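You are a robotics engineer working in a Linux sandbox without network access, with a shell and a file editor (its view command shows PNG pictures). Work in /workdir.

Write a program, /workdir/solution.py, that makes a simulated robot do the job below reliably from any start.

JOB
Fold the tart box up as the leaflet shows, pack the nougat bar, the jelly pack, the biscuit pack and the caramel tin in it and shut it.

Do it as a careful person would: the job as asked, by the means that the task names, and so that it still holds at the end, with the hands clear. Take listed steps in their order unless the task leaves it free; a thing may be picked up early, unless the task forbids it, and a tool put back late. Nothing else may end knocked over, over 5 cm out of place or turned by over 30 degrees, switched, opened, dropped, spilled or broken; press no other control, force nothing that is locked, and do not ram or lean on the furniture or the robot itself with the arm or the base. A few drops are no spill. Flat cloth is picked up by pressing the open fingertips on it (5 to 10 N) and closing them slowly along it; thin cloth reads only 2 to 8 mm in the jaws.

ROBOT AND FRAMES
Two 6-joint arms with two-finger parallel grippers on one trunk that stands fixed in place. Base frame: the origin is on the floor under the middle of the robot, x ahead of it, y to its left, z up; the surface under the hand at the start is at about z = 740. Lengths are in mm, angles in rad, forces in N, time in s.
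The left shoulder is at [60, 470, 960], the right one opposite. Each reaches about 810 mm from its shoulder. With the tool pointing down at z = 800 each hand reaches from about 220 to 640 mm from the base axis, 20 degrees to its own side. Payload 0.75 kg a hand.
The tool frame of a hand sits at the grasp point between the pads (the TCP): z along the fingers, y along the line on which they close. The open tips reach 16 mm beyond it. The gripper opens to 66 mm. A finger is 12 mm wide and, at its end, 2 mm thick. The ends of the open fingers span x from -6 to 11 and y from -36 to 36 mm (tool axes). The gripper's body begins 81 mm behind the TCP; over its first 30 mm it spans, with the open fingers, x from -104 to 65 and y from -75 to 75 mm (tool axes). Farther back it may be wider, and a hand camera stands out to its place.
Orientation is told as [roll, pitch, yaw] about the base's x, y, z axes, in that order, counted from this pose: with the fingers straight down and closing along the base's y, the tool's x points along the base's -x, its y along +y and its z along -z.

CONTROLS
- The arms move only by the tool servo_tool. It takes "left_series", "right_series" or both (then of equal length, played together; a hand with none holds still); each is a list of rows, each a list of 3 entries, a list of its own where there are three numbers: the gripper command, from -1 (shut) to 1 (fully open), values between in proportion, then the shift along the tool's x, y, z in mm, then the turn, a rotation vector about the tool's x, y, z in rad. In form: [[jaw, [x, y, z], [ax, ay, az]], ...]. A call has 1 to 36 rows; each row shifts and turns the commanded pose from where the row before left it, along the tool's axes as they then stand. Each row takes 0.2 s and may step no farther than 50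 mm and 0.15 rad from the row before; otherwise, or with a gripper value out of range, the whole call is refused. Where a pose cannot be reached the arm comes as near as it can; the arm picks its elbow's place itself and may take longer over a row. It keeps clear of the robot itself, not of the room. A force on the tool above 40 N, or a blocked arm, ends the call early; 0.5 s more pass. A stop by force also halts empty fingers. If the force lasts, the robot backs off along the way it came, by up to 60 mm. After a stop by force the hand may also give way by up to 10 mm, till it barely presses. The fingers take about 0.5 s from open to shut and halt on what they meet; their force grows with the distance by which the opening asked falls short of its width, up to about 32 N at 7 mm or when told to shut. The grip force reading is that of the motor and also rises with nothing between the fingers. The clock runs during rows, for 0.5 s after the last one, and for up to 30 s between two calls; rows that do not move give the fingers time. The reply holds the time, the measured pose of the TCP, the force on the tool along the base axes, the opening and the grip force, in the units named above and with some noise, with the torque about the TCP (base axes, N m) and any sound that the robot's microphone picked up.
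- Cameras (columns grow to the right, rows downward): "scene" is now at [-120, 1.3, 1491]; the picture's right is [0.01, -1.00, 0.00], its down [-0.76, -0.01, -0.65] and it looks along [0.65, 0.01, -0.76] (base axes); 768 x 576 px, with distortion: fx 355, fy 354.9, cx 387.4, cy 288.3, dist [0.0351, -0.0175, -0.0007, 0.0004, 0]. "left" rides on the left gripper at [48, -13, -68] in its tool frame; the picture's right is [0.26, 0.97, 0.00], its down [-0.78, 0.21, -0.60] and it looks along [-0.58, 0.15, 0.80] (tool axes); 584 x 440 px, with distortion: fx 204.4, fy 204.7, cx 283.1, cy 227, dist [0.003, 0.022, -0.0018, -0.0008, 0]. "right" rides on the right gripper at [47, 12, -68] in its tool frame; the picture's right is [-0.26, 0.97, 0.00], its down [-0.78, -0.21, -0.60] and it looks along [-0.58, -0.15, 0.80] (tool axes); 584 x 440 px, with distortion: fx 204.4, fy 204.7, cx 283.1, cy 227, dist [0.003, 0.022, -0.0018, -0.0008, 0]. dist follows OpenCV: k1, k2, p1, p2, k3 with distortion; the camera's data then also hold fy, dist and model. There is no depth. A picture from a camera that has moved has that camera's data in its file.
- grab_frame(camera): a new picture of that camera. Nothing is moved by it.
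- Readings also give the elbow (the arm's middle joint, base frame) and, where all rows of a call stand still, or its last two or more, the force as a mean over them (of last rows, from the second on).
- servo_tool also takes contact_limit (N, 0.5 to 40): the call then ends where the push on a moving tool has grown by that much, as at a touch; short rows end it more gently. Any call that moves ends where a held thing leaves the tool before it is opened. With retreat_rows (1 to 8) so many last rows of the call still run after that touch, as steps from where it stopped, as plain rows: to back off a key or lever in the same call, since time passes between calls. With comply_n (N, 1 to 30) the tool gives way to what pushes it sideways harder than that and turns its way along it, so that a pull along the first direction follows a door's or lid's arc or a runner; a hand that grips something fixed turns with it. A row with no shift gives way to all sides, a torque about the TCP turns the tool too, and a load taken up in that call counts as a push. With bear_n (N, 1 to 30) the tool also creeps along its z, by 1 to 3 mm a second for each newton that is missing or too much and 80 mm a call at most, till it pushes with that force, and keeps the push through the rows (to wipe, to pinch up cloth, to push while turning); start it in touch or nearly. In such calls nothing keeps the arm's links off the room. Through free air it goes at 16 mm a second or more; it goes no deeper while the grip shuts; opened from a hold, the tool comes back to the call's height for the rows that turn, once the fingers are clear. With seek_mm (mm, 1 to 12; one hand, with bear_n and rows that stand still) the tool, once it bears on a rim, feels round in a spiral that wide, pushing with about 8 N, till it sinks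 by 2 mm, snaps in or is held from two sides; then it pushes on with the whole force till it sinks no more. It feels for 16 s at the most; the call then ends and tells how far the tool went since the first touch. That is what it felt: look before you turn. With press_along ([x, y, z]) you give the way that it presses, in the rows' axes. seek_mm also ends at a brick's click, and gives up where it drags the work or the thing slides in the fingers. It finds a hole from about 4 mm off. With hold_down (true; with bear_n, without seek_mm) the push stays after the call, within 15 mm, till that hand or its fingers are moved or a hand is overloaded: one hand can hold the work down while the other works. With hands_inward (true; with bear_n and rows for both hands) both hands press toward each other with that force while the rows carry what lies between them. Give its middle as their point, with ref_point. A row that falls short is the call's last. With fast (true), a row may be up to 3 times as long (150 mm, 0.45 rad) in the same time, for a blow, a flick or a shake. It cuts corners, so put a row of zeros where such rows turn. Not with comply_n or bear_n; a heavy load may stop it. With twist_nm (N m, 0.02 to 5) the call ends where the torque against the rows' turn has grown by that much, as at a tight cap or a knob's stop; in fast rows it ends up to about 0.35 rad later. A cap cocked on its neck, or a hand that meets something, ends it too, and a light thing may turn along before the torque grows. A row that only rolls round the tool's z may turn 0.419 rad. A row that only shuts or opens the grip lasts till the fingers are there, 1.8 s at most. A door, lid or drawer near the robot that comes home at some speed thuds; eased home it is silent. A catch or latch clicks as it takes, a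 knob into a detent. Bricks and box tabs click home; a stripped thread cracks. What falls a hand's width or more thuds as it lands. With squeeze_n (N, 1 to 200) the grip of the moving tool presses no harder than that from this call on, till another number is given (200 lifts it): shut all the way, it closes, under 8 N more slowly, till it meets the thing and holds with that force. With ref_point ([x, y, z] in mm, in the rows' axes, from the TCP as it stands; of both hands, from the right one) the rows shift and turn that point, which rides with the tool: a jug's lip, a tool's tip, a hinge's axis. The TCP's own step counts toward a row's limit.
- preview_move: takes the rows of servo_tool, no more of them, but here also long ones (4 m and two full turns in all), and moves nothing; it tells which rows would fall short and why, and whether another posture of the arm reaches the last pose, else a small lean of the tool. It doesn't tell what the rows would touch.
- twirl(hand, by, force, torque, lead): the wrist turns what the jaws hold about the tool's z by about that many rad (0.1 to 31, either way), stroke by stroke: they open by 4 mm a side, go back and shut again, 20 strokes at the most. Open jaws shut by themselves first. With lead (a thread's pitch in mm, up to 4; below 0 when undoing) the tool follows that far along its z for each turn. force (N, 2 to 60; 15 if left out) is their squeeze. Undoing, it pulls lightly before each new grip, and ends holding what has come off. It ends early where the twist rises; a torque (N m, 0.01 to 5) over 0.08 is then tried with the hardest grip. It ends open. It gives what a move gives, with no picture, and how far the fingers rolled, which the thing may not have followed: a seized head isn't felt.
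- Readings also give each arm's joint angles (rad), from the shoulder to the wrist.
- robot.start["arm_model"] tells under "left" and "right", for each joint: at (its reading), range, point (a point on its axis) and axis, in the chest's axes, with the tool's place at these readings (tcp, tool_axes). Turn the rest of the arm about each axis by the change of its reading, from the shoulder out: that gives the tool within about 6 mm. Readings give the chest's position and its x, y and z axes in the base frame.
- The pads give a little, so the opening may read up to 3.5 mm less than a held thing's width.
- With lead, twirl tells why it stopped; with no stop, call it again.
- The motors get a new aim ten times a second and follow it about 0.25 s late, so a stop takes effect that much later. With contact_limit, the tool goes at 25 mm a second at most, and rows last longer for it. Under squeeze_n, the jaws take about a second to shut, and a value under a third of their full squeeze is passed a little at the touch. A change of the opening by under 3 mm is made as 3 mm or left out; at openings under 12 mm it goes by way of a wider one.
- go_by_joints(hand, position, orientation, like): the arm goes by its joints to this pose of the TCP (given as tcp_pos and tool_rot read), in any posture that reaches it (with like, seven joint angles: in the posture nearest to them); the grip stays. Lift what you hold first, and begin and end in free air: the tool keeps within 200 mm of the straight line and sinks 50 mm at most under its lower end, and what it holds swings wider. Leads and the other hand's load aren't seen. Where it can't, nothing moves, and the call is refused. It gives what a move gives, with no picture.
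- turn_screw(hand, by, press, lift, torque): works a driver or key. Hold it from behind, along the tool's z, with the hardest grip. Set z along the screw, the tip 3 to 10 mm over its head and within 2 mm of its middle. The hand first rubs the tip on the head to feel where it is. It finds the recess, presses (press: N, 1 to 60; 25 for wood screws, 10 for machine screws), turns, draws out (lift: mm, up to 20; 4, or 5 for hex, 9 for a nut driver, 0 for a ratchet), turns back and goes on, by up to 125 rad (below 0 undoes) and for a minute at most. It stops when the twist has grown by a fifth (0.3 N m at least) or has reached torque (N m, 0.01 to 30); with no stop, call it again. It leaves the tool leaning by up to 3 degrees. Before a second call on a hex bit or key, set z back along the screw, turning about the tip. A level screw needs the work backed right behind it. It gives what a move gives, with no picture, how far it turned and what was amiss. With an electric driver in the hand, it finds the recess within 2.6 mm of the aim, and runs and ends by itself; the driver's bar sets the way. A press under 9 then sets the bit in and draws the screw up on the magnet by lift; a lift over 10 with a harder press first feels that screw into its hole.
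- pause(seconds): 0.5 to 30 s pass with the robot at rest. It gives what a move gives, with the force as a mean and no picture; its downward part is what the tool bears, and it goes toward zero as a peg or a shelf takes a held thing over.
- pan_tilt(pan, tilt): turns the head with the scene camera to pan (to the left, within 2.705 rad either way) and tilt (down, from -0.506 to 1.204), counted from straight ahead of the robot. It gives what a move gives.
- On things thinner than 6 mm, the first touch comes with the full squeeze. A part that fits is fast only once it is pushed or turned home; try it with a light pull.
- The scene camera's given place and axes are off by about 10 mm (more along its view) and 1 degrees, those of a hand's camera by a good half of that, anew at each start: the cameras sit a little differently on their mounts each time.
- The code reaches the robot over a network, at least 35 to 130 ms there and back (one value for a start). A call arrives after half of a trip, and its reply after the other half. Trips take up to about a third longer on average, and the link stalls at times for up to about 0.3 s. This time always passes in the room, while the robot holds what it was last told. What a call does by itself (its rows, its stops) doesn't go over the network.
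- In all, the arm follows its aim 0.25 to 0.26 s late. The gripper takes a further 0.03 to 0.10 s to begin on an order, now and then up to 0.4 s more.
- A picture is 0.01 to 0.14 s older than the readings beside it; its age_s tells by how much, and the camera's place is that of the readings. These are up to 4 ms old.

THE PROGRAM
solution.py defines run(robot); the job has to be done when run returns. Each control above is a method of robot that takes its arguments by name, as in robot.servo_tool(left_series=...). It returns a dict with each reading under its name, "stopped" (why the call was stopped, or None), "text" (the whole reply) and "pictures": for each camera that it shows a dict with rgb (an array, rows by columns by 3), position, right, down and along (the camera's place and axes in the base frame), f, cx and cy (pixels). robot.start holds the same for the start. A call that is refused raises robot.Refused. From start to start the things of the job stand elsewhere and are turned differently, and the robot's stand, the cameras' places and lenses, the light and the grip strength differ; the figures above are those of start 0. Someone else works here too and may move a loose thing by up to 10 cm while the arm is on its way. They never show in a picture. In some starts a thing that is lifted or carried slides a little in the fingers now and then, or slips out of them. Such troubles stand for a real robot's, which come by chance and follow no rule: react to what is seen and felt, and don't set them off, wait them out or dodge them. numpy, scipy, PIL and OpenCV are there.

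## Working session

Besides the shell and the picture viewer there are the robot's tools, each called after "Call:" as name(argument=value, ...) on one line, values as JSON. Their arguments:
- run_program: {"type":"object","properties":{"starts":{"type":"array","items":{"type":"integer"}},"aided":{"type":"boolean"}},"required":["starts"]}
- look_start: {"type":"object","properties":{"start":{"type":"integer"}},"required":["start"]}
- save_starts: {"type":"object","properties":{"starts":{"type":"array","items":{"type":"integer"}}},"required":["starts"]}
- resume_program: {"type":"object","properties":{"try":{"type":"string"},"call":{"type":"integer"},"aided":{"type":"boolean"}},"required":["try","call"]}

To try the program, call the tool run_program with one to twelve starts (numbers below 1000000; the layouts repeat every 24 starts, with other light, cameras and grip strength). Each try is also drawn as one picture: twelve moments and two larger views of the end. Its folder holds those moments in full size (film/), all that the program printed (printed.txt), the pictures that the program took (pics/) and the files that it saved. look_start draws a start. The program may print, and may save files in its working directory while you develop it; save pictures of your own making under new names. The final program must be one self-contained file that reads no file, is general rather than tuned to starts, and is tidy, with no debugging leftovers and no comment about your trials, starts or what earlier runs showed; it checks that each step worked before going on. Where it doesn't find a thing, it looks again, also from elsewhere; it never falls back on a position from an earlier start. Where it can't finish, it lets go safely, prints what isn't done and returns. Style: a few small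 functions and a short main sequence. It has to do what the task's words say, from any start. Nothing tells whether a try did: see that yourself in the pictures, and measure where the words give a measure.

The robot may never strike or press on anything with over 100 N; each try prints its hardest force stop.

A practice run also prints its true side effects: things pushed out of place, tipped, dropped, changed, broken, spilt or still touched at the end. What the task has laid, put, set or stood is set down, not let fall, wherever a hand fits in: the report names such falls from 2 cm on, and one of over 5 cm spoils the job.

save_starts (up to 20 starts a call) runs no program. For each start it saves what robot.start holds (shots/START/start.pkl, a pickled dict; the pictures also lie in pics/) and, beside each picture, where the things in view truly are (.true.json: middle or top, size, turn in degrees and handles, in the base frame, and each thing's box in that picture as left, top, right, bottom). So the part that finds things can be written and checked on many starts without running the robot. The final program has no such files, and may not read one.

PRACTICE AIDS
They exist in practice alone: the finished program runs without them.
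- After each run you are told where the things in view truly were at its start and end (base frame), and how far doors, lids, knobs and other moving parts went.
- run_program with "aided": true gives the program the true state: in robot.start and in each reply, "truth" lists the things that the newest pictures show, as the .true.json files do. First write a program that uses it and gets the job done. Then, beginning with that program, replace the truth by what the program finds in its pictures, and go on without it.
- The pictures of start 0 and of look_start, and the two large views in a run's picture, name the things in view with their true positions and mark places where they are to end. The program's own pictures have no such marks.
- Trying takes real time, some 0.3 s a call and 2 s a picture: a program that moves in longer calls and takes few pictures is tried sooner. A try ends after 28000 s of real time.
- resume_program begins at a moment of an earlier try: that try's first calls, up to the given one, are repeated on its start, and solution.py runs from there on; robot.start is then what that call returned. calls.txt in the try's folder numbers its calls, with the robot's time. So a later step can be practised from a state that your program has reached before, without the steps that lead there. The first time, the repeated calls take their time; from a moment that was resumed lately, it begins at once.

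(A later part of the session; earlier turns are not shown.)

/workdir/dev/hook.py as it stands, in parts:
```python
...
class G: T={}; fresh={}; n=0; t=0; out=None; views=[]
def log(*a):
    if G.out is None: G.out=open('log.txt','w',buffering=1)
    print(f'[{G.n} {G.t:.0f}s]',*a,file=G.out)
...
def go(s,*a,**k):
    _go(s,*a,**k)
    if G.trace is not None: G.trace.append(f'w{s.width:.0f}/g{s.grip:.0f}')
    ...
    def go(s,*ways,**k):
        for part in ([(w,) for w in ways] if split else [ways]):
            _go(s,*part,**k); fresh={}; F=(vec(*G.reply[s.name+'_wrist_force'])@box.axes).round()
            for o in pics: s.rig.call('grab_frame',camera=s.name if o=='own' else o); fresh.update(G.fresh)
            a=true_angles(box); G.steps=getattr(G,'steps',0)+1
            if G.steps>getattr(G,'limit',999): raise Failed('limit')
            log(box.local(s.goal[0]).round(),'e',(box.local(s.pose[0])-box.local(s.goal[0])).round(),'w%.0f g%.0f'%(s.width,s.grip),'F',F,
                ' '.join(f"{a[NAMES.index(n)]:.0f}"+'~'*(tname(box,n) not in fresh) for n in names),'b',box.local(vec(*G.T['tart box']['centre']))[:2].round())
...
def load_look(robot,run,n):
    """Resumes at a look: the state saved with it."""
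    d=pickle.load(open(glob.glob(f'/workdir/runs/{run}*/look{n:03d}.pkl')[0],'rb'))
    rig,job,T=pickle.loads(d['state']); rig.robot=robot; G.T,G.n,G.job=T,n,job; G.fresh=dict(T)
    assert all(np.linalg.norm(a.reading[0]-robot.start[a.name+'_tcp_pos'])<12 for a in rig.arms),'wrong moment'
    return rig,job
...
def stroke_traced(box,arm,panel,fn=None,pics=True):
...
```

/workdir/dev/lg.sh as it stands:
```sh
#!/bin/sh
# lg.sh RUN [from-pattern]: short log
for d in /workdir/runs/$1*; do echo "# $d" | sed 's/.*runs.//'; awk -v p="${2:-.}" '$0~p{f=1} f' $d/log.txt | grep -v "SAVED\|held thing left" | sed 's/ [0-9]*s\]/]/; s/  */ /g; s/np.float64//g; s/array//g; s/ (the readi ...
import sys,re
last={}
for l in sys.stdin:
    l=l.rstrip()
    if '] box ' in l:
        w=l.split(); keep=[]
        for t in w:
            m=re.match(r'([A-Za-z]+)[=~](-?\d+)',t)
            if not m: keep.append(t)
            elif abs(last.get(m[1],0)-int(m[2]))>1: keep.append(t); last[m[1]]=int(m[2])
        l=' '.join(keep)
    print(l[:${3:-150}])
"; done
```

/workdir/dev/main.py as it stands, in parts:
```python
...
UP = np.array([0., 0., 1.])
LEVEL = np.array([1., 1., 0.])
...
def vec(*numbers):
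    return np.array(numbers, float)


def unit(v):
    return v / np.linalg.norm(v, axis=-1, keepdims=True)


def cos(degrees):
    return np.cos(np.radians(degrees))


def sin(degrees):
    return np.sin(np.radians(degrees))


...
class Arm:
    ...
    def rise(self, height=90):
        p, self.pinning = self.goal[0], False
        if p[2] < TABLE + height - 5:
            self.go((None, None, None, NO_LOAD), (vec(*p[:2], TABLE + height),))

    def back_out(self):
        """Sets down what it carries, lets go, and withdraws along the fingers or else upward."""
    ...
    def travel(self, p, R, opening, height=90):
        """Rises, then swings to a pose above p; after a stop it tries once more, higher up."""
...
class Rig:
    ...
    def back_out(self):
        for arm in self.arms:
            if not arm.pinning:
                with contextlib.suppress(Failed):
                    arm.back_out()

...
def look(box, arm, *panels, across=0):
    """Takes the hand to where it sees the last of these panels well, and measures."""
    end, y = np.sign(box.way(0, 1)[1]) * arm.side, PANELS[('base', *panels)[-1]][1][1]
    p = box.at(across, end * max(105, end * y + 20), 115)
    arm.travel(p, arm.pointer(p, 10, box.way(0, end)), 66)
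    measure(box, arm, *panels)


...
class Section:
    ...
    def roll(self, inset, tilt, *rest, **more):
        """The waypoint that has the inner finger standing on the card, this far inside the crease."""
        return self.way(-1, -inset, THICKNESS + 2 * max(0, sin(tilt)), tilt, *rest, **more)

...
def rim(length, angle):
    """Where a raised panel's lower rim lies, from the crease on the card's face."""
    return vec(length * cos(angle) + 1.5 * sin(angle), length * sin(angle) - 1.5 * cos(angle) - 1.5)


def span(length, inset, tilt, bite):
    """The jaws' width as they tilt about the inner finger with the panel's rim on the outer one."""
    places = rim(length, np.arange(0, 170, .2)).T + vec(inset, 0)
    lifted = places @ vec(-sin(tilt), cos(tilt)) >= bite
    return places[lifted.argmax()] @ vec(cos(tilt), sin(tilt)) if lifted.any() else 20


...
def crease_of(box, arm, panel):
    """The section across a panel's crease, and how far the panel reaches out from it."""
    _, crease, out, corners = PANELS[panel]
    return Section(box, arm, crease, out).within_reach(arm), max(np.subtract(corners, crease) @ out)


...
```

Call:
run_program(starts=[8,9,10,11,12], aided=true)

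```text
start 8: the program ran to its end; ended at 518 s after 302 calls; force stops 0; side effects: tart box right front ear is still touched; picture: runs/117_start8/film.png
truly, at the start (base frame, mm): tart box middle [411.0, -15.0, 741.0], turned 179.0 degrees; nougat bar middle [474.0, 265.0, 749.0], turned 162.0 degrees; tart box inside top [411.0, -17.0, 743.0], turned 179.0 degrees; jelly pack middle [404.0, 405.0, 749.0], turned -178.0 degrees; biscuit pack middle [661.0, -417.0, 749.0], turned 159.0 degrees; caramel tin middle [392.0, -438.0, 749.0], turned 29.0 degrees; tart box back wall middle [410.0, -132.0, 741.0], turned to -0.0 degrees (shut 90.0, open 0.0); tart box lid middle [408.0, -244.0, 741.0], turned to 0.0 degrees (shut 90.0, open 0.0); tart box right back ear middle [298.0, -131.0, 741.0], turned to 0.0 degrees (shut 90.0, open 0.0); tart box right lid wing middle [306.0, -247.0, 741.0], turned to 0.0 degrees (shut 90.0, open 0.0); tart box left lid wing middle [510.0, -249.0, 741.0], turned to 0.0 degrees (shut 90.0, open 0.0); tart box left back ear middle [522.0, -133.0, 741.0], turned to 0.0 degrees (shut 90.0, open 0.0); tart box lid flap middle [407.0, -352.0, 741.0], turned to 0.0 degrees (shut 90.0, open 0.0); tart box right side middle [299.0, -14.0, 741.0], turned to 0.0 degrees (shut 90.0, open 0.0); tart box right front ear middle [300.0, 104.0, 741.0], turned to -0.0 degrees (shut 90.0, open 0.0); tart box wall top middle [413.0, 131.0, 741.0], turned to -0.0 degrees (shut 90.0, open 0.0)
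truly, at the end (base frame, mm): tart box middle [305.0, 19.0, 742.0], turned -158.0 degrees; tart box inside top [305.0, 18.0, 743.0], turned -158.0 degrees; jelly pack middle [392.0, 436.0, 749.0], turned -137.0 degrees; biscuit pack middle [486.0, -514.0, 749.0], turned 148.0 degrees; caramel tin middle [397.0, -443.0, 749.0], turned 28.0 degrees; tart box back wall middle [348.0, -89.0, 741.0], turned to -0.0 degrees (shut 90.0, open 0.0); tart box left side middle [393.0, 55.0, 766.0], turned to 69.5 degrees (shut 90.0, open 0.0); tart box right front ear middle [182.0, 96.0, 768.0], turned to 15.1 degrees (shut 90.0, open 0.0); tart box right side middle [219.0, -15.0, 766.0], turned to 76.1 degrees (shut 90.0, open 0.0); tart box left back ear middle [438.0, -53.0, 765.0], turned to -2.1 degrees (shut 90.0, open 0.0); tart box right back ear middle [262.0, -124.0, 766.0], turned to -1.1 degrees (shut 90.0, open 0.0); tart box front wall middle [261.0, 128.0, 741.0], turned to -0.0 degrees (shut 90.0, open 0.0); tart box wall top middle [250.0, 155.0, 742.0], turned to 1.1 degrees (shut 90.0, open 0.0); tart box inner wall middle [240.0, 182.0, 742.0], turned to -0.0 degrees (shut 90.0, open 0.0); tart box left front ear middle [350.0, 164.0, 765.0], turned to -0.1 degrees (shut 90.0, open 0.0); tart box lid middle [390.0, -193.0, 741.0], turned to -0.0 degrees (shut 90.0, open 0.0)
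truly, parts that move: tart box back wall turns from 90 (shut) to 0 (open) degrees: -0 at the start, -0 to 0.5 on the way, -0 at the end; tart box lid turns from 90 (shut) to 0 (open) degrees: 0 at the start, 0 to 0 on the way, -0 at the end; tart box right back ear turns from 90 (shut) to 0 (open) degrees: 0 at the start, -4.7 to 0.1 on the way, -1.1 at the end; tart box right lid wing turns from 90 (shut) to 0 (open) degrees: 0 at the start, 0 to 0.2 on the way, 0.2 at the end; tart box left lid wing turns from 90 (shut) to 0 (open) degrees: 0 at the start, 0 to 0.2 on the way, 0.2 at the end; tart box left back ear turns from 90 (shut) to 0 (open) degrees: 0 at the start, -15.2 to 0.1 on the way, -2.1 at the end; tart box lid flap turns from 90 (shut) to 0 (open) degrees: 0 at the start, 0 to 0.1 on the way, 0.1 at the end; tart box right side turns from 90 (shut) to 0 (open) degrees: 0 at the start, 0 to 137.1 on the way, 76.1 at the end
FAILED 2 Failed('could not crease the near side')

start 9: the program ran to its end; ended at 606 s after 322 calls; force stops 0; side effects: tart box is still touched; picture: runs/117_start9/film.png
truly, at the start (base frame, mm): tart box middle [457.0, 70.0, 741.0], turned -174.0 degrees; nougat bar middle [357.0, 340.0, 749.0], turned -63.0 degrees; tart box inside top [457.0, 68.0, 743.0], turned -174.0 degrees; jelly pack middle [605.0, 298.0, 749.0], turned 22.0 degrees; biscuit pack middle [369.0, -336.0, 749.0], turned 100.0 degrees; caramel tin middle [543.0, -415.0, 749.0], turned -26.0 degrees; tart box inner wall middle [440.0, 244.0, 741.0], turned to 0.0 degrees (shut 90.0, open 0.0); tart box wall top middle [443.0, 215.0, 741.0], turned to -0.0 degrees (shut 90.0, open 0.0); tart box front wall middle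 [446.0, 187.0, 741.0], turned to -0.0 degrees (shut 90.0, open 0.0); tart box left front ear middle [557.0, 198.0, 741.0], turned to -0.0 degrees (shut 90.0, open 0.0); tart box right front ear middle [334.0, 176.0, 741.0], turned to -0.0 degrees (shut 90.0, open 0.0); tart box right back ear middle [357.0, -57.0, 741.0], turned to 0.0 degrees (shut 90.0, open 0.0); tart box right lid wing middle [379.0, -172.0, 741.0], turned to 0.0 degrees (shut 90.0, open 0.0); tart box left side middle [569.0, 81.0, 741.0], turned to 0.0 degrees (shut 90.0, open 0.0); tart box right side middle [346.0, 59.0, 741.0], turned to 0.0 degrees (shut 90.0, open 0.0); tart box lid middle [480.0, -158.0, 741.0], turned to 0.0 degrees (shut 90.0, open 0.0)
truly, at the end (base frame, mm): tart box middle [401.0, 80.0, 741.0], turned -172.0 degrees; nougat bar middle [368.0, 379.0, 749.0], turned -56.0 degrees; tart box inside top [401.0, 78.0, 743.0], turned -172.0 degrees; jelly pack middle [487.0, 447.0, 749.0], turned 36.0 degrees; biscuit pack middle [366.0, -378.0, 749.0], turned 93.0 degrees; caramel tin middle [484.0, -414.0, 749.0], turned -25.0 degrees; tart box back wall middle [417.0, -36.0, 742.0], turned to 0.0 degrees (shut 90.0, open 0.0); tart box left side middle [490.0, 93.0, 767.0], turned to 83.0 degrees (shut 90.0, open 0.0); tart box right side middle [311.0, 67.0, 767.0], turned to 80.9 degrees (shut 90.0, open 0.0); tart box right front ear middle [327.0, 160.0, 771.0], turned to 86.6 degrees (shut 90.0, open 0.0); tart box left front ear middle [448.0, 175.0, 770.0], turned to 92.4 degrees (shut 90.0, open 0.0); tart box front wall middle [384.0, 196.0, 742.0], turned to 0.0 degrees (shut 90.0, open 0.0); tart box left back ear middle [524.0, -12.0, 764.0], turned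 to -43.2 degrees (shut 90.0, open 0.0); tart box right back ear middle [318.0, -48.0, 765.0], turned to -19.2 degrees (shut 90.0, open 0.0); tart box wall top middle [380.0, 225.0, 742.0], turned to 0.0 degrees (shut 90.0, open 0.0); tart box inner wall middle [376.0, 253.0, 742.0], turned to -0.0 degrees (shut 90.0, open 0.0)
truly, parts that move: tart box inner wall turns from 90 (shut) to 0 (open) degrees: 0 at the start, 0 to 0 on the way, -0 at the end; tart box wall top turns from 90 (shut) to 0 (open) degrees: -0 at the start, -0 to -0 on the way, 0 at the end; tart box front wall turns from 90 (shut) to 0 (open) degrees: -0 at the start, -0 to 0.1 on the way, 0 at the end; tart box left front ear turns from 90 (shut) to 0 (open) degrees: -0 at the start, -74.8 to 156 on the way, 92.4 at the end; tart box right front ear turns from 90 (shut) to 0 (open) degrees: -0 at the start, -39.6 to 145 on the way, 86.6 at the end; tart box right back ear turns from 90 (shut) to 0 (open) degrees: 0 at the start, -39.6 to 0 on the way, -19.2 at the end; tart box right lid wing turns from 90 (shut) to 0 (open) degrees: 0 at the start, 0 to 0.1 on the way, 0.1 at the end; tart box left side turns from 90 (shut) to 0 (open) degrees: 0 at the start, 0 to 160.3 on the way, 83 at the end
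FAILED 3 Failed('could not fold the near front ear in')

start 10: the program ran to its end; ended at 1266 s after 618 calls; force stops 0; side effects: none; picture: runs/117_start10/film.png
truly, at the start (base frame, mm): tart box middle [451.0, 57.0, 741.0], turned 174.0 degrees; nougat bar middle [430.0, 361.0, 749.0], turned -80.0 degrees; tart box inside top [450.0, 55.0, 743.0], turned 174.0 degrees; jelly pack middle [586.0, 295.0, 749.0], turned 179.0 degrees; biscuit pack middle [676.0, -292.0, 749.0], turned -151.0 degrees; caramel tin middle [402.0, -385.0, 749.0], turned -108.0 degrees; tart box right lid wing middle [325.0, -163.0, 741.0], turned to 0.0 degrees (shut 90.0, open 0.0); tart box right back ear middle [327.0, -47.0, 741.0], turned to 0.0 degrees (shut 90.0, open 0.0); tart box lid middle [426.0, -171.0, 741.0], turned to 0.0 degrees (shut 90.0, open 0.0); tart box right front ear middle [352.0, 186.0, 741.0], turned to -0.0 degrees (shut 90.0, open 0.0); tart box back wall middle [438.0, -60.0, 741.0], turned to -0.0 degrees (shut 90.0, open 0.0); tart box right side middle [339.0, 69.0, 741.0], turned to 0.0 degrees (shut 90.0, open 0.0); tart box lid flap middle [415.0, -278.0, 741.0], turned to 0.0 degrees (shut 90.0, open 0.0); tart box front wall middle [463.0, 174.0, 741.0], turned to -0.0 degrees (shut 90.0, open 0.0); tart box wall top middle [466.0, 202.0, 741.0], turned to -0.0 degrees (shut 90.0, open 0.0); tart box inner wall middle [469.0, 231.0, 741.0], turned to 0.0 degrees (shut 90.0, open 0.0)
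truly, at the end (base frame, mm): tart box wall top middle [404.0, 171.0, 793.0], turned to 86.3 degrees (shut 90.0, open 0.0); tart box front wall middle [404.0, 174.0, 767.0], turned to 89.4 degrees (shut 90.0, open 0.0); tart box lid flap middle [404.0, 163.0, 785.0], turned to 90.2 degrees (shut 90.0, open 0.0); tart box inner wall middle [404.0, 167.0, 768.0], turned to 92.9 degrees (shut 90.0, open 0.0)
truly, parts that move: tart box right lid wing turns from 90 (shut) to 0 (open) degrees: 0 at the start, 0 to 155.9 on the way, 92.6 at the end; tart box right back ear turns from 90 (shut) to 0 (open) degrees: 0 at the start, -30.5 to 151.6 on the way, 89.4 at the end; tart box lid turns from 90 (shut) to 0 (open) degrees: 0 at the start, -1.1 to 91.8 on the way, 88.3 at the end; tart box right front ear turns from 90 (shut) to 0 (open) degrees: -0 at the start, -30.6 to 147.7 on the way, 89.6 at the end; tart box back wall turns from 90 (shut) to 0 (open) degrees: -0 at the start, -0 to 90.5 on the way, 87.2 at the end; tart box right side turns from 90 (shut) to 0 (open) degrees: 0 at the start, 0 to 147.4 on the way, 89.5 at the end; tart box lid flap turns from 90 (shut) to 0 (open) degrees: 0 at the start, 0 to 144.8 on the way, 90.2 at the end; tart box front wall turns from 90 (shut) to 0 (open) degrees: -0 at the start, -0.1 to 90.5 on the way, 89.4 at the end

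start 11: the program ran to its end; ended at 911 s after 431 calls; force stops 0; side effects: tart box is still touched; picture: runs/117_start11/film.png
truly, at the start (base frame, mm): tart box middle [364.0, 1.0, 741.0], turned -150.0 degrees; nougat bar middle [649.0, 242.0, 749.0], turned -46.0 degrees; tart box inside top [365.0, -1.0, 743.0], turned -150.0 degrees; jelly pack middle [344.0, 315.0, 749.0], turned 61.0 degrees; biscuit pack middle [291.0, -323.0, 749.0], turned 0.0 degrees; caramel tin middle [387.0, -412.0, 749.0], turned -37.0 degrees; tart box front wall middle [306.0, 103.0, 741.0], turned to -0.0 degrees (shut 90.0, open 0.0); tart box wall top middle [291.0, 128.0, 741.0], turned to -0.0 degrees (shut 90.0, open 0.0); tart box inner wall middle [277.0, 152.0, 741.0], turned to 0.0 degrees (shut 90.0, open 0.0); tart box left front ear middle [403.0, 158.0, 741.0], turned to -0.0 degrees (shut 90.0, open 0.0); tart box right front ear middle [208.0, 47.0, 741.0], turned to -0.0 degrees (shut 90.0, open 0.0); tart box left side middle [461.0, 56.0, 741.0], turned to 0.0 degrees (shut 90.0, open 0.0); tart box right lid wing middle [391.0, -252.0, 741.0], turned to 0.0 degrees (shut 90.0, open 0.0); tart box right back ear middle [325.0, -156.0, 741.0], turned to 0.0 degrees (shut 90.0, open 0.0); tart box lid middle [478.0, -198.0, 741.0], turned to 0.0 degrees (shut 90.0, open 0.0); tart box back wall middle [422.0, -101.0, 741.0], turned to -0.0 degrees (shut 90.0, open 0.0)
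truly, at the end (base frame, mm): tart box middle [410.0, 90.0, 741.0], turned -176.0 degrees; nougat bar middle [480.0, 384.0, 749.0], turned -36.0 degrees; tart box inside top [410.0, 88.0, 743.0], turned -176.0 degrees; jelly pack middle [366.0, 383.0, 749.0], turned 73.0 degrees; biscuit pack middle [372.0, -488.0, 749.0], turned -31.0 degrees; caramel tin middle [489.0, -445.0, 749.0], turned -17.0 degrees; tart box left back ear middle [473.0, 7.0, 766.0], turned to 92.8 degrees (shut 90.0, open 0.0); tart box right back ear middle [357.0, -2.0, 767.0], turned to 89.6 degrees (shut 90.0, open 0.0); tart box back wall middle [418.0, -27.0, 741.0], turned to 0.0 degrees (shut 90.0, open 0.0); tart box inner wall middle [403.0, 189.0, 796.0], turned to 76.6 degrees (shut 90.0, open 0.0); tart box wall top middle [401.0, 213.0, 785.0], turned to 33.4 degrees (shut 90.0, open 0.0); tart box left side middle [495.0, 96.0, 767.0], turned to 91.7 degrees (shut 90.0, open 0.0); tart box right side middle [323.0, 84.0, 767.0], turned to 89.0 degrees (shut 90.0, open 0.0); tart box front wall middle [402.0, 197.0, 762.0], turned to 52.2 degrees (shut 90.0, open 0.0); tart box right front ear middle [346.0, 176.0, 768.0], turned to 86.8 degrees (shut 90.0, open 0.0); tart box left front ear middle [460.0, 182.0, 766.0], turned to 89.6 degrees (shut 90.0, open 0.0)
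truly, parts that move: tart box front wall turns from 90 (shut) to 0 (open) degrees: -0 at the start, -0.1 to 90.7 on the way, 52.2 at the end; tart box wall top turns from 90 (shut) to 0 (open) degrees: -0 at the start, -0 to 59.8 on the way, 33.4 at the end; tart box inner wall turns from 90 (shut) to 0 (open) degrees: 0 at the start, 0 to 132.9 on the way, 76.6 at the end; tart box left front ear turns from 90 (shut) to 0 (open) degrees: -0 at the start, -73.7 to 151.2 on the way, 89.6 at the end; tart box right front ear turns from 90 (shut) to 0 (open) degrees: -0 at the start, -36.2 to 146.6 on the way, 86.8 at the end; tart box left side turns from 90 (shut) to 0 (open) degrees: 0 at the start, 0 to 159.4 on the way, 91.7 at the end; tart box right lid wing turns from 90 (shut) to 0 (open) degrees: 0 at the start, 0 to 0.1 on the way, 0.1 at the end; tart box right back ear turns from 90 (shut) to 0 (open) degrees: 0 at the start, -36.1 to 151.5 on the way, 89.6 at the end
FAILED 4 Failed('could not roll the front wall over')

start 12: the program ran to its end; ended at 812 s after 414 calls; force stops 2, the hardest at 40 N; side effects: tart box is still touched; tart box roll is still touched; picture: runs/117_start12/film.png
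truly, at the start (base frame, mm): tart box middle [474.0, 25.0, 741.0], turned -168.0 degrees; nougat bar middle [396.0, 262.0, 749.0], turned -151.0 degrees; tart box inside top [474.0, 23.0, 743.0], turned -168.0 degrees; jelly pack middle [547.0, 360.0, 749.0], turned 169.0 degrees; biscuit pack middle [669.0, -408.0, 749.0], turned -169.0 degrees; caramel tin middle [523.0, -454.0, 749.0], turned 134.0 degrees; tart box right lid wing middle [422.0, -224.0, 741.0], turned to 0.0 degrees (shut 90.0, open 0.0); tart box right back ear middle [388.0, -112.0, 741.0], turned to 0.0 degrees (shut 90.0, open 0.0); tart box lid middle [521.0, -199.0, 741.0], turned to 0.0 degrees (shut 90.0, open 0.0); tart box back wall middle [498.0, -90.0, 741.0], turned to -0.0 degrees (shut 90.0, open 0.0); tart box right side middle [364.0, 2.0, 741.0], turned to 0.0 degrees (shut 90.0, open 0.0); tart box lid flap middle [543.0, -304.0, 741.0], turned to 0.0 degrees (shut 90.0, open 0.0); tart box right front ear middle [340.0, 117.0, 741.0], turned to -0.0 degrees (shut 90.0, open 0.0); tart box left lid wing middle [622.0, -181.0, 741.0], turned to 0.0 degrees (shut 90.0, open 0.0); tart box left back ear middle [608.0, -66.0, 741.0], turned to 0.0 degrees (shut 90.0, open 0.0); tart box front wall middle [450.0, 140.0, 741.0], turned to -0.0 degrees (shut 90.0, open 0.0)
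truly, at the end (base frame, mm): tart box middle [421.0, 19.0, 742.0], turned -175.0 degrees; nougat bar middle [371.0, 376.0, 749.0], turned -136.0 degrees; tart box inside top [421.0, 17.0, 743.0], turned -175.0 degrees; jelly pack middle [491.0, 381.0, 749.0], turned 170.0 degrees; biscuit pack middle [401.0, -452.0, 749.0], turned -158.0 degrees; caramel tin middle [371.0, -509.0, 749.0], turned 167.0 degrees; tart box inner wall middle [406.0, 192.0, 747.0], turned to 12.4 degrees (shut 90.0, open 0.0); tart box wall top middle [409.0, 164.0, 741.0], turned to 0.4 degrees (shut 90.0, open 0.0); tart box front wall middle [411.0, 135.0, 741.0], turned to -0.1 degrees (shut 90.0, open 0.0); tart box right side middle [334.0, 11.0, 767.0], turned to 88.3 degrees (shut 90.0, open 0.0); tart box right front ear middle [356.0, 103.0, 768.0], turned to 87.3 degrees (shut 90.0, open 0.0); tart box left side middle [506.0, 26.0, 767.0], turned to 91.7 degrees (shut 90.0, open 0.0); tart box left front ear middle [470.0, 109.0, 766.0], turned to 93.7 degrees (shut 90.0, open 0.0); tart box right back ear middle [370.0, -75.0, 768.0], turned to 89.5 degrees (shut 90.0, open 0.0); tart box left back ear middle [485.0, -63.0, 766.0], turned to 93.7 degrees (shut 90.0, open 0.0); tart box back wall middle [431.0, -98.0, 742.0], turned to 0.0 degrees (shut 90.0, open 0.0)
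truly, parts that move: tart box right lid wing turns from 90 (shut) to 0 (open) degrees: 0 at the start, 0 to 0.1 on the way, 0.1 at the end; tart box right back ear turns from 90 (shut) to 0 (open) degrees: 0 at the start, -30.9 to 151.4 on the way, 89.5 at the end; tart box lid turns from 90 (shut) to 0 (open) degrees: 0 at the start, 0 to 0.1 on the way, -0 at the end; tart box back wall turns from 90 (shut) to 0 (open) degrees: -0 at the start, -0 to 0.1 on the way, 0 at the end; tart box right side turns from 90 (shut) to 0 (open) degrees: 0 at the start, 0 to 147.5 on the way, 88.3 at the end; tart box lid flap turns from 90 (shut) to 0 (open) degrees: 0 at the start, 0 to 0 on the way, 0 at the end; tart box right front ear turns from 90 (shut) to 0 (open) degrees: -0 at the start, -31 to 148 on the way, 87.3 at the end; tart box left lid wing turns from 90 (shut) to 0 (open) degrees: 0 at the start, 0 to 0.1 on the way, 0.1 at the end
FAILED 4 Failed('a pose was out of reach')
```

```bash
cd /workdir; sh dev/lg.sh 117_start8 "lay_out" 170 | grep -v "find\|grip\| e \|slide"; sh dev/lg.sh 117_start9 "fold_the_sides" 170 | grep -v "find\|grip\| e \|stroke"
```

```text
117_start8
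[32] == lay_out_the_work
[68] blank [419.2 -20.2 268.7]
[76] blank [422.9 91.7 271.8]
[120] fit True 2673 0.32 off [ 9.7 -6.1 -0.8] [ 0. 0. -0. 1. -4. -1. 2. 4. -3.] [-0. -0. -0. -1. -0. -3. 1. 6. 6.]
[120] == fold_the_sides_up
[123] see 423 91 272
[125] pin -25.0 [-4. 1. 24.] [ 2. -0. 1.]
[128] see 423 91 272
[137] stroke 0 p0 w60/g10 w59/g10 w59/g12 w58/g10 w46/g0
[141] see 423 90 271 ns3(~7)
[150] stroke 3 p0 w59/g8 w58/g10 w57/g12 w56/g13 w54/g6
[154] see 430 88 270 ns24
[160] stroke 24 p0 w52/g7 w45/g6
[164] see 430 89 270 ns41
[172] stroke 41 p0 w31/g0 w10/g6 w2/g33
[178] see 434 88 269 ns74
[186] stroke 0 p4 w58/g9 w58/g10 w56/g12 w46/g0
[190] see 429 86 270 fs2
[197] stroke 2 p2 w58/g10 w57/g10 w47/g0
[201] see 418 83 272 fs1
[208] stroke 1 p0 w56/g9 w54/g10 w43/g0
[212] see 399 76 274 fs1
[219] stroke 1 p0 w56/g10 w53/g10 w42/g0
[223] see 369 65 278 fs2
[230] stroke 2 p0 w55/g9 w50/g12 w39/g0
[234] see 326 44 285 fs0
[243] stroke 0 p0 w54/g5 w50/g10 w50/g13 w50/g13 w38/g0
[247] see 304 24 291 fs14
[253] stroke 14 p0 w54/g7 w46/g7
[257] see 304 19 292 fs32(30)
[264] stroke 32 p0 w48/g2 w36/g10 w2/g33
[268] see 304 14 293 fs69
[273] see 312 16 292
[275] pin -21.0 [-0. 1. 2.] [15. 4. 14.]
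[278] see 313 15 291 ns78 nfe0(16) fs70
[279] !! ["left hand out of reach, approached as far as the arm can: row 7 (row 7: the arm would meet the robot's body; short by 13.0 mm and 0.035 rad)"]
[283] press near side 150 1
[283] PRINT Trying again to crease the near side: the left hand cannot reach [236. 28. 772.]
[286] see 314 14 291 ns74 nfe26(15) nbe1
[287] !! ["left hand out of reach, approached as far as the arm can: row 5 (row 5: the arm would meet the robot's body; short by 16.0 mm and 0.07 rad)"]
[291] press near side 154 1
[291] PRINT Trying again to crease the near side: the left hand cannot reach [234. 27. 775.]
[294] see 314 15 291 ns74 nfe22(15) nbe1
[295] !! ["left hand out of reach, approached as far as the arm can: row 5 (row 5: the arm would meet the robot's body; short by 18.0 mm and 0.087 rad)"]
[299] press near side 158 1
[299] PRINT Trying again to crease the near side: the left hand cannot reach [235. 27. 774.]
[302] see 314 14 291 ns76 nfe26(15) nbe-2
[302] FAILED Failed('could not crease the near side') ['fold_the_sides_up:1359', 'set_crease:984', 'persist:851']
117_start9
[133] == fold_the_sides_up
[136] see 423 85 272
[138] pin -25.0 [ 3. 3. 26.] [1. 1. 1.]
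[141] see 424 85 272
[154] see 426 84 271 ns20
[164] see 429 83 270 ns36
[175] see 430 83 270 ns70
[187] see 428 84 271 fs1
[199] see 423 83 272 fs0
[212] see 415 83 275 fs6
[225] see 404 81 278 fs21
[235] see 401 80 279 fs33
[246] see 402 80 279 fs70
[251] see 403 82 279
[253] pin -21.0 [ 3. 6. 21.] [2. 1. 1.]
[256] see 403 81 279 ns71 fs71
[265] press near side 150 7 11/-59,26 13/-58,25
[268] see 403 80 279 ns88 nfe-17 nbe-22
[278] press far side 150 8 16/59,25 17/58,23
[281] see 404 81 279 fs97 ffe-39(-42) fbe-44
[281] == fold_the_ears_in
[290] see 405 80 278 ns78 nfe-17 fs83 ffe-41
[298] see 404 80 278 fs82 ffe91
[306] see 404 80 278 ns80 nfe-48(85)
[314] see 404 80 278 ns80 nfe-47(86)
[322] see 404 80 278 ns80 nfe-50(87)
[322] FAILED Failed('could not fold the near front ear in') ['fold_the_ears_in:1374', 'fold:1368', 'persist:851']
```

```bash
cd /workdir; sh dev/lg.sh 117_start11 "fold_the_sides" 200 | grep -v "find\|grip\| e \|stroke"; sh dev/lg.sh 117_start12 "fold_the_sides" 260 | grep -v "find\|grip\| e \|stroke"
```

```text
117_start11
[139] == fold_the_sides_up
[142] see 423 84 272
[144] pin -25.0 [ 4. 4. 27.] [ 1. 2. -0.]
[147] see 423 85 273
[160] see 423 84 272 ns17
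[170] see 423 84 272 ns35(~32)
[181] see 424 84 272 ns71
[194] see 420 84 273 fs23
[204] see 420 84 273 fs41
[215] see 420 83 273 fs74
[220] see 419 82 273
[222] pin -21.0 [ 1. 3. 25.] [2. 1. 0.]
[225] see 420 84 273 ns72 fs73
[235] press near side 150 8 13/-60,24 15/-59,24
[238] see 420 83 273 ns89 nfe-16 nbe-18
[247] press far side 150 7 12/59,26 15/58,25
[250] see 421 83 273 fs95 ffe-39 fbe-43
[250] == fold_the_ears_in
[259] see 421 82 272 ns76 nfe-16 fs82 ffe-37
[267] see 421 83 272 fs82 ffe88
[275] see 420 83 272 ns79 nfe86
[280] see 419 82 272
[282] pin -22.0 [-0. -2. 22.] [ 1. -1. 1.]
[285] see 420 81 272 ns80 nbe-17 fs85 fbe-40
[293] see 420 81 272 fs81 fbe94
[301] see 419 81 272 ns78 nbe92(90)
[301] == roll_the_front_wall
[306] see 419 81 273
[308] pin -22.0 [ 2. 5. 22.] [ 1. -0. -0.]
[311] see 419 83 273 ns77 fs80
[324] see 419 81 272 iw4(8)
[337] see 419 82 273 iw18
[346] see 418 81 273 ns86 fs92
[358] PRINT Trying again to roll the front wall over: the inner wall does not lie against the front wall
[364] see 417 85 273 fw44(49) wt33(4) iw52(74)
[376] see 417 85 273 fw49(52) wt48(31) iw64(77)
[387] see 416 86 273 fw51 wt46(32) iw63(77)
[398] see 416 86 273 fw51 wt46(33) iw63(77)
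[409] see 416 87 274 fw51 wt46(33) iw63(77)
[420] see 415 87 274 fw51 wt46(34) iw63(77)
[431] see 416 87 274 fw51 wt46(33) iw63(77)
[431] FAILED Failed('could not roll the front wall over') ['roll_the_front_wall:1402', 'persist:851']
117_start12
[119] == fold_the_sides_up
[122] see 424 80 272
[124] pin -25.0 [ 0. 1. 24.] [2. 2. 0.]
[127] see 424 80 273
[140] see 423 79 273 ns24(~20)
[150] see 424 78 272 ns24(~20)
[160] see 424 79 273 ns42(39)
[171] see 423 79 272 ns74
[184] see 421 80 274 fs5
[197] see 414 79 275 fs18
[207] see 412 78 276 fs29
[218] see 412 78 276 fs68
[223] see 412 78 275
[225] pin -21.0 [ 1. 2. 27.] [2. 1. 2.]
[228] see 412 78 276 ns70 fs69
[240] press near side 150 10 17/-60,24 19/-59,24
[243] see 412 76 275 ns88 nfe-14 nbe-17
[253] press far side 150 8 14/58,26 16/57,25
[256] see 413 77 275 fs95 ffe-42 fbe-43
[256] == fold_the_ears_in
[265] see 414 76 274 ns75 nfe-18(-15) fs82 ffe-41
[273] see 414 76 275 fs82 ffe92
[281] see 414 76 275 ns79 nfe88
[286] see 413 75 275
[288] pin -22.0 [ 0. -2. 21.] [ 3. -3. 1.]
[291] see 414 75 274 ns79 nbe-16 fs83 fbe-43
[299] see 413 76 275 fs79 fbe96
[307] see 413 76 275 ns74(78) nbe91
[307] == roll_the_front_wall
[312] see 412 77 275
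[314] pin -22.0 [ 1. 2. 24.] [1. 1. 2.]
[317] see 412 77 275 ns79 fs79
[330] see 412 76 275 iw7
[335] !! ['stopped in row 3 (left hand): the force on the tool passed its limit at 40 N
[335] PRINT Trying again to lift the inner wall: stopped in row 3 (left hand): the force on the tool passed its limit at 40 N
[343] see 412 75 275 iw11
[352] see 415 72 274 ns92 fs92
[366] see 416 64 274 fw3(0) iw2(9)
[379] see 418 59 274 iw4(12)
[388] see 419 55 274 iw-1(10)
[391] !! ['stopped in row 2 (left hand): the force on the tool passed its limit at 40 N
[391] PRINT Trying again to lift the inner wall: stopped in row 2 (left hand): the force on the tool passed its limit at 40 N
[399] see 419 55 274 iw1(10)
[407] !! ['left hand out of reach, approached as far as the arm can: row 2 (row 2: the arm would meet the other arm; short by 4.0 mm and 0.035 rad)']
[407] PRINT Trying again to lift the inner wall: a pose was out of reach
[409] !! ['left hand out of reach, approached as far as the arm can: row 1 (row 1: the arm would meet the other arm; short by 34.0 mm and 0.035 rad)']
[410] !! ['left hand out of reach, approached as far as the arm can: row 1 (row 1: the arm would meet the other arm; short by 18.0 mm and 0.035 rad)']
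[411] !! ['left hand out of reach, approached as far as the arm can: row 1 (row 1: the arm would meet the other arm; short by 19.0 mm and 0.035 rad)']
[411] PRINT Trying again to roll the front wall over: a pose was out of reach
[412] !! ['left hand out of reach, approached as far as the arm can: row 1 (row 1: the arm would meet the other arm; short by 19.0 mm and 0.035 rad)']
[413] !! ['left hand out of reach, approached as far as the arm can: row 1 (row 1: the arm would meet the other arm; short by 17.0 mm and 0.035 rad)']
[414] !! ['left hand out of reach, approached as far as the arm can: row 1 (row 1: the arm would meet the other arm; short by 19.0 mm and 0.035 rad)']
[414] FAILED Failed('a pose was out of reach') ['roll_the_front_wall:1402', 'persist:849', '<lambda>:1402', 'look:863', 'trv:144', 'travel:249', 'hop:241', 'rise:215', 'go:103', 'go:210', 'play:310']
```

```bash
cd /workdir; grep -h "stroke [0-7] " runs/117_start*/log.txt runs/105_start*/log.txt | sed 's/ [0-9]*s\]/]/' | awk '{print}' | cut -c1-75 | head -60; for s in 8 9 10 11 12; do grep "fit True" runs/117_start$s/log.txt | tail -1 | sed 's/  */ /g' | cut -c1-170; done
cat > solution.py <<'E'
import sys; sys.path.insert(0,'/workdir/dev')
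from hook import *
def run(robot):
    rig,job=load_look(robot,'117_start8',178); box=job.box
    main.FLAT_STROKE=((-1, 10, 7, 22),(1, 10, 7, 22),(3, 12, 9, 22), (5, 12, 9, 22),(7.5, 13, 10, 22), (10, 13, 10, 22),(13,13,10,22))
    stroke_traced(box,job.front,'far side')
E
python3 -c "import solution"
```

```text
[146] stroke 0 p0 w54/g8 w54/g10 w54/g12 w54/g10 w52/g7
[180] stroke 0 p1 w59/g10 w59/g11 w58/g11 w57/g10 w54/g7
[310] stroke 0 p0 w56/g9 w55/g10 w55/g12 w55/g11 w54/g6
[380] stroke 0 p0 w58/g8 w58/g10 w58/g12 w56/g10 w53/g9
[423] stroke 0 p0 w59/g8 w59/g10 w58/g11 w57/g10 w52/g6
[467] stroke 0 p0 w58/g9 w58/g10 w57/g12 w56/g10 w52/g8
[156] stroke 0 p0 w55/g9 w55/g10 w55/g13 w54/g10 w53/g6
[190] stroke 0 p0 w62/g9 w62/g10 w62/g12 w60/g10 w56/g6
[320] stroke 0 p0 w56/g8 w56/g10 w56/g12 w55/g11 w54/g6
[333] stroke 0 p0 w56/g8 w56/g10 w55/g12 w55/g10 w53/g8
[136] stroke 0 p0 w62/g10 w62/g12 w61/g11 w60/g12 w57/g8
[180] stroke 0 p0 w58/g10 w58/g12 w58/g11 w56/g12 w43/g0
[193] stroke 5 p0 w55/g10 w54/g11 w54/g12 w52/g12 w50/g7
[326] stroke 0 p0 w54/g10 w54/g12 w54/g12 w54/g11 w53/g8
[335] stroke 0 p0 
[375] stroke 0 p0 w55/g10 w55/g12 w55/g11 w53/g10 w50/g7
[384] stroke 0 p0 w44/g0
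[391] stroke 0 p0 
[407] stroke 0 p0 w54/g10 w51/g11 w51/g12
[137] stroke 0 p0 w60/g10 w59/g10 w59/g12 w58/g10 w46/g0
[150] stroke 3 p0 w59/g8 w58/g10 w57/g12 w56/g13 w54/g6
[186] stroke 0 p4 w58/g9 w58/g10 w56/g12 w46/g0
[197] stroke 2 p2 w58/g10 w57/g10 w47/g0
[208] stroke 1 p0 w56/g9 w54/g10 w43/g0
[219] stroke 1 p0 w56/g10 w53/g10 w42/g0
[230] stroke 2 p0 w55/g9 w50/g12 w39/g0
[243] stroke 0 p0 w54/g5 w50/g10 w50/g13 w50/g13 w38/g0
[150] stroke 0 p0 w57/g9 w57/g10 w56/g11 w56/g10 w54/g9
[183] stroke 0 p2 w58/g9 w58/g10 w57/g11 w45/g0
[195] stroke 1 p0 w58/g9 w58/g10 w57/g12 w45/g0
[208] stroke 0 p0 w59/g9 w58/g10 w57/g12 w55/g12 w46/g0
[221] stroke 6 p0 w58/g9 w58/g10 w56/g10 w54/g12 w52/g8
[148] stroke 0 p0 w56/g9 w56/g11 w56/g13 w55/g12 w53/g8
[182] stroke 0 p5 w59/g9 w59/g11 w58/g12 w56/g11 w44/g0
[195] stroke 7 p3 w59/g8 w59/g11 w56/g14 w54/g12 w47/g7
[317] stroke 0 p0 w60/g9 w59/g11 w59/g13 w58/g12 w56/g8
[372] stroke 0 p0 w57/g8 w56/g11 w56/g13 w54/g11 w51/g7
[416] stroke 0 p0 w59/g9 w59/g10 w58/g13 w56/g10 w42/g0
[459] stroke 0 p0 w57/g8 w57/g11 w56/g13 w55/g11 w51/g8
[160] stroke 0 p0 w59/g8 w58/g10 w58/g12 w57/g10 w55/g8
[204] stroke 0 p0 w58/g9 w58/g10 w57/g12 w57/g10 w54/g7
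[328] stroke 0 p0 w54/g9 w54/g10 w54/g13 w53/g11 w52/g8
[377] stroke 0 p0 w55/g9 w55/g10 w54/g12 w53/g10 w50/g6
[421] stroke 0 p0 w61/g9 w61/g9 w60/g11 w59/g10 w53/g6
[464] stroke 0 p0 w57/g8 w57/g10 w56/g12 w55/g9 w52/g9
[118] stroke 0 p0 w58/g10 w58/g12 w58/g11 w57/g11 w55/g8
[152] stroke 0 p0 w58/g9 w58/g12 w57/g10 w56/g11 w52/g8
[274] stroke 0 p0 w52/g10 w52/g12 w52/g11 w51/g11 w50/g8
[323] stroke 0 p0 w55/g9 w54/g11 w54/g10 w53/g12 w50/g8
[366] stroke 0 p0 w58/g10 w58/g11 w57/g12 w55/g11 w47/g0
[409] stroke 0 p0 w55/g8 w55/g12 w55/g11 w53/g11 w50/g7
[146] stroke 0 p0 w58/g9 w58/g9 w58/g12 w57/g10 w55/g8
[179] stroke 0 p2 w59/g10 w59/g10 w58/g12 w50/g0
[192] stroke 5 p0 w60/g8 w59/g10 w57/g11 w55/g10 w48/g7
[313] stroke 0 p0 w54/g7 w54/g10 w54/g12 w53/g11 w52/g6
[120 215s] fit True 2673 0.32 off [ 9.7 -6.1 -0.8] [ 0. 0. -0. 1. -4. -1. 2. 4. -3.] [-0. -0. -0. -1. -0. -3. 1. 6. 6.]
[133 231s] fit True 2692 0.23 off [ 3.4 -0. -0. ] [ 1. 0. -0. -3. -1. -2. 4. 7. -5.] [ 0. -0. 0. -0. -1. -1. 7. -0. -2.]
[129 246s] fit True 2660 0.28 off [2.8 3.2 0.4] [-2. -0. 1. 3. -0. 0. 9. 2. -1.] [ 1. 0. -0. -0. -2. 1. -1. 2. -9.]
[139 253s] fit True 2699 0.29 off [ 6.5 -3.5 -0.5] [ 0. 0. -0. -0. -3. -2. 7. 3. -10.] [-1. 0. -0. 0. -0. -1. -0. 2. 3.]
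[119 223s] fit True 2021 0.33 off [ 1.4 0.2 -0.1] [-1. 0. -0. 2. 1. -1. 6. -0. 4.] [ -2. -0. 0. 5. -0. -3. 5. -2. -10.]
```

Call:
resume_program(try="117_start8", call=178, aided=true)

```text
start 8: the program ran to its end; ended at 334 s after 17 calls; force stops 0; side effects: tart box lid is still touched; picture: runs/118_start8/film.png
truly, at the start (base frame, mm): tart box middle [411.0, -15.0, 741.0], turned 179.0 degrees; nougat bar middle [474.0, 265.0, 749.0], turned 162.0 degrees; tart box inside top [411.0, -17.0, 743.0], turned 179.0 degrees; jelly pack middle [404.0, 405.0, 749.0], turned -178.0 degrees; biscuit pack middle [661.0, -417.0, 749.0], turned 159.0 degrees; caramel tin middle [392.0, -438.0, 749.0], turned 29.0 degrees; tart box back wall middle [410.0, -132.0, 741.0], turned to -0.0 degrees (shut 90.0, open 0.0); tart box lid middle [408.0, -244.0, 741.0], turned to 0.0 degrees (shut 90.0, open 0.0); tart box right back ear middle [298.0, -131.0, 741.0], turned to 0.0 degrees (shut 90.0, open 0.0); tart box right lid wing middle [306.0, -247.0, 741.0], turned to 0.0 degrees (shut 90.0, open 0.0); tart box left lid wing middle [510.0, -249.0, 741.0], turned to 0.0 degrees (shut 90.0, open 0.0); tart box left back ear middle [522.0, -133.0, 741.0], turned to 0.0 degrees (shut 90.0, open 0.0); tart box lid flap middle [407.0, -352.0, 741.0], turned to 0.0 degrees (shut 90.0, open 0.0); tart box right side middle [299.0, -14.0, 741.0], turned to 0.0 degrees (shut 90.0, open 0.0); tart box right front ear middle [300.0, 104.0, 741.0], turned to -0.0 degrees (shut 90.0, open 0.0); tart box wall top middle [413.0, 131.0, 741.0], turned to -0.0 degrees (shut 90.0, open 0.0)
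truly, at the end (base frame, mm): tart box middle [420.0, 92.0, 742.0], turned -180.0 degrees; nougat bar middle [477.0, 482.0, 749.0], turned -164.0 degrees; tart box inside top [420.0, 90.0, 743.0], turned -180.0 degrees; jelly pack middle [392.0, 436.0, 749.0], turned -137.0 degrees; biscuit pack middle [486.0, -514.0, 749.0], turned 148.0 degrees; caramel tin middle [397.0, -443.0, 749.0], turned 28.0 degrees; tart box lid middle [421.0, -137.0, 741.0], turned to 0.0 degrees (shut 90.0, open 0.0); tart box back wall middle [420.0, -25.0, 741.0], turned to -0.0 degrees (shut 90.0, open 0.0); tart box left side middle [532.0, 93.0, 742.0], turned to 0.1 degrees (shut 90.0, open 0.0); tart box left front ear middle [531.0, 211.0, 742.0], turned to 0.0 degrees (shut 90.0, open 0.0); tart box left lid wing middle [523.0, -140.0, 742.0], turned to 0.1 degrees (shut 90.0, open 0.0); tart box right back ear middle [326.0, -25.0, 766.0], turned to -1.1 degrees (shut 90.0, open 0.0); tart box right lid wing middle [319.0, -141.0, 742.0], turned to 0.1 degrees (shut 90.0, open 0.0); tart box left back ear middle [532.0, -24.0, 742.0], turned to 0.1 degrees (shut 90.0, open 0.0); tart box front wall middle [419.0, 209.0, 742.0], turned to 0.1 degrees (shut 90.0, open 0.0); tart box lid flap middle [422.0, -244.0, 742.0], turned to 0.0 degrees (shut 90.0, open 0.0)
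truly, parts that move: tart box back wall turns from 90 (shut) to 0 (open) degrees: -0 at the start, -0 to -0 on the way, -0 at the end; tart box lid turns from 90 (shut) to 0 (open) degrees: 0 at the start, 0 to 0 on the way, 0 at the end; tart box right back ear turns from 90 (shut) to 0 (open) degrees: 0 at the start, -4.7 to 0.1 on the way, -1.1 at the end; tart box right lid wing turns from 90 (shut) to 0 (open) degrees: 0 at the start, 0 to 0.1 on the way, 0.1 at the end; tart box left lid wing turns from 90 (shut) to 0 (open) degrees: 0 at the start, 0 to 0.1 on the way, 0.1 at the end; tart box left back ear turns from 90 (shut) to 0 (open) degrees: 0 at the start, 0 to 0.1 on the way, 0.1 at the end; tart box lid flap turns from 90 (shut) to 0 (open) degrees: 0 at the start, 0 to 0 on the way, 0 at the end; tart box right side turns from 90 (shut) to 0 (open) degrees: 0 at the start, 0 to 137.1 on the way, 73.8 at the end
```

```bash
cd /workdir; sh dev/lg.sh 118 . 170; ls runs/118_start8/pics | head -30 | tr '\n' ' '; cat dev/mont.py | head -20
```

```text
118_start8
[179] e left [-0. -1. 0.]
[181] in -10.5,4.3 out 53.6,0.7 along -1.0 tilt -3.2 g0 F [-23. -13. 25.] 0.0
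[183] in -4.5,3.3 out 51.7,0.7 along -1.3 tilt -2.7 g8 F [17. 10. 12.] 0.1
[185] in -4.5,3.3 out 51.7,1.9 along -1.8 tilt -1.4 g10 F [15. 2. 19.] 1.5
[187] in -4.7,3.5 out 51.3,4.1 along -2.2 tilt 0.6 g10 F [15. 2. 19.] 3.7
[189] in -4.8,3.6 out 51.0,6.3 along -2.6 tilt 2.8 g9 F [18. 1. 18.] 6.1
[191] in -5.2,3.6 out 50.4,8.1 along -2.5 tilt 4.7 g10 F [19. 3. 18.] 8.2
[193] in -7.6,3.7 out 38.8,8.9 along -0.5 tilt 6.5 g0 F [ 9. -3. 21.] 0.1
[195] in -11.1,71.6 out 54.8,71.1 along 2.3 tilt -0.4 g0 F [-1. -1. -6.] 0.1
213_left.json 213_left.png 216_left.json 216_left.png 218_left.json 218_left.png 220_left.json 220_left.png 222_left.json 222_left.png 225_left.json 225_left.png 227_left.json 227_left.png 229_left.json 229_left.png 231_left.json 231_left.png import cv2,numpy as np,sys,glob,os
# mont.py run cols scale [filter] [from] [to]
run,cols,sc=sys.argv[1],int(sys.argv[2]),float(sys.argv[3])
flt=sys.argv[4] if len(sys.argv)>4 else ''
lo=int(sys.argv[5]) if len(sys.argv)>5 else 1; hi=int(sys.argv[6]) if len(sys.argv)>6 else 99999
d=sorted(glob.glob(f'runs/{run}*'))[-1]
fs=sorted([f for f in glob.glob(d+'/pics/*.png') if any(k in os.path.basename(f) for k in flt.split(',')) and lo<=int(os.path.basename(f).split('_')[0])<=hi],key=lambda f:int(os.path.basename(f).split('_')[0]))
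ims=[]
for f in fs:
    im=cv2.imread(f)
    if 'scene' in f:
        x0,y0,w=[int(v) for v in os.environ.get('CROP','192,144,384').split(',')]
        im=cv2.resize(im[y0:y0+w*3//4,x0:x0+w],(584,440),interpolation=cv2.INTER_CUBIC)
    else: im=cv2.rotate(im,cv2.ROTATE_180)
    im=cv2.resize(im,None,fx=sc,fy=sc,interpolation=cv2.INTER_AREA if sc<1 else cv2.INTER_CUBIC)
    cv2.putText(im,os.path.basename(f)[:-4],(5,18),0,0.6,(0,0,255),2); ims.append(im)
while len(ims)%cols: ims.append(ims[0]*0)
cv2.imwrite('view/a.png',np.vstack([np.hstack(ims[i:i+cols]) for i in range(0,len(ims),cols)]))
print(len(fs))
```

```bash
cd /workdir; cat > solution.py <<'E'
import sys; sys.path.insert(0,'/workdir/dev')
from hook import *
def probe(job,press,push,squeezes):
    box,arm=job.box,job.front; S,length=crease_of(box,arm,'far side'); out=[]
    def note(tag):
        F=vec(*arm.force); out.append('%s:w%.1f i%.1f g%.0f F%.0f,%.0f'%(tag,arm.width,S.inset(arm),arm.grip,F@S.out,F[2]))
    inset,tilt=10.5,-3; p,R,_,_=S.roll(inset,tilt,66); arm.travel(p,R,66,70)
    arm.go((p+UP*9,),(p+UP*3,),(p,),S.roll(inset,tilt,66,18),step=22)
    width,bite=vec((cos(tilt),sin(tilt)),(-sin(tilt),cos(tilt)))@(rim(length,0)+(inset,0))
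    arm.go(S.roll(inset,tilt,width-1,22,short=8),(),squeeze_n=8); note('s')
    radial=unit((S.origin-arm.shoulder)*LEVEL); S.bias=(radial*7-UP*8)
    try:
        for nt,sq in [(1,10)]+[(2,q) for q in squeezes]:
            slack,standing=arm.width-span(length,inset,tilt,bite),S.inset(arm)
            arm.go(*[S.roll(standing,t,span(length,inset,t,bite)+slack,press,push,9) for t in np.linspace(tilt,nt,4)[1:]],angle=3,step=5,squeeze_n=sq)
            tilt=nt; note(sq)
            if arm.grip<2 or arm.width<50: break
        S.bias=np.zeros(3); arm.go(S.roll(S.inset(arm),tilt,66,5),(),squeeze_n=200); arm.rise()
    except Failed as e: out.append(str(e)[:40]); arm.back_out()
    log(press,push,' | '.join(out)); look(box,arm,across=100)
def run(robot):
    rig,job=load_look(robot,'117_start8',178); box=job.box
    for press,push in ((22,10),(30,10),(30,4),(36,10)): probe(job,press,push,(13,16,20,24,28))
E
python3 -c "import solution"
```

```text
(no output)
```

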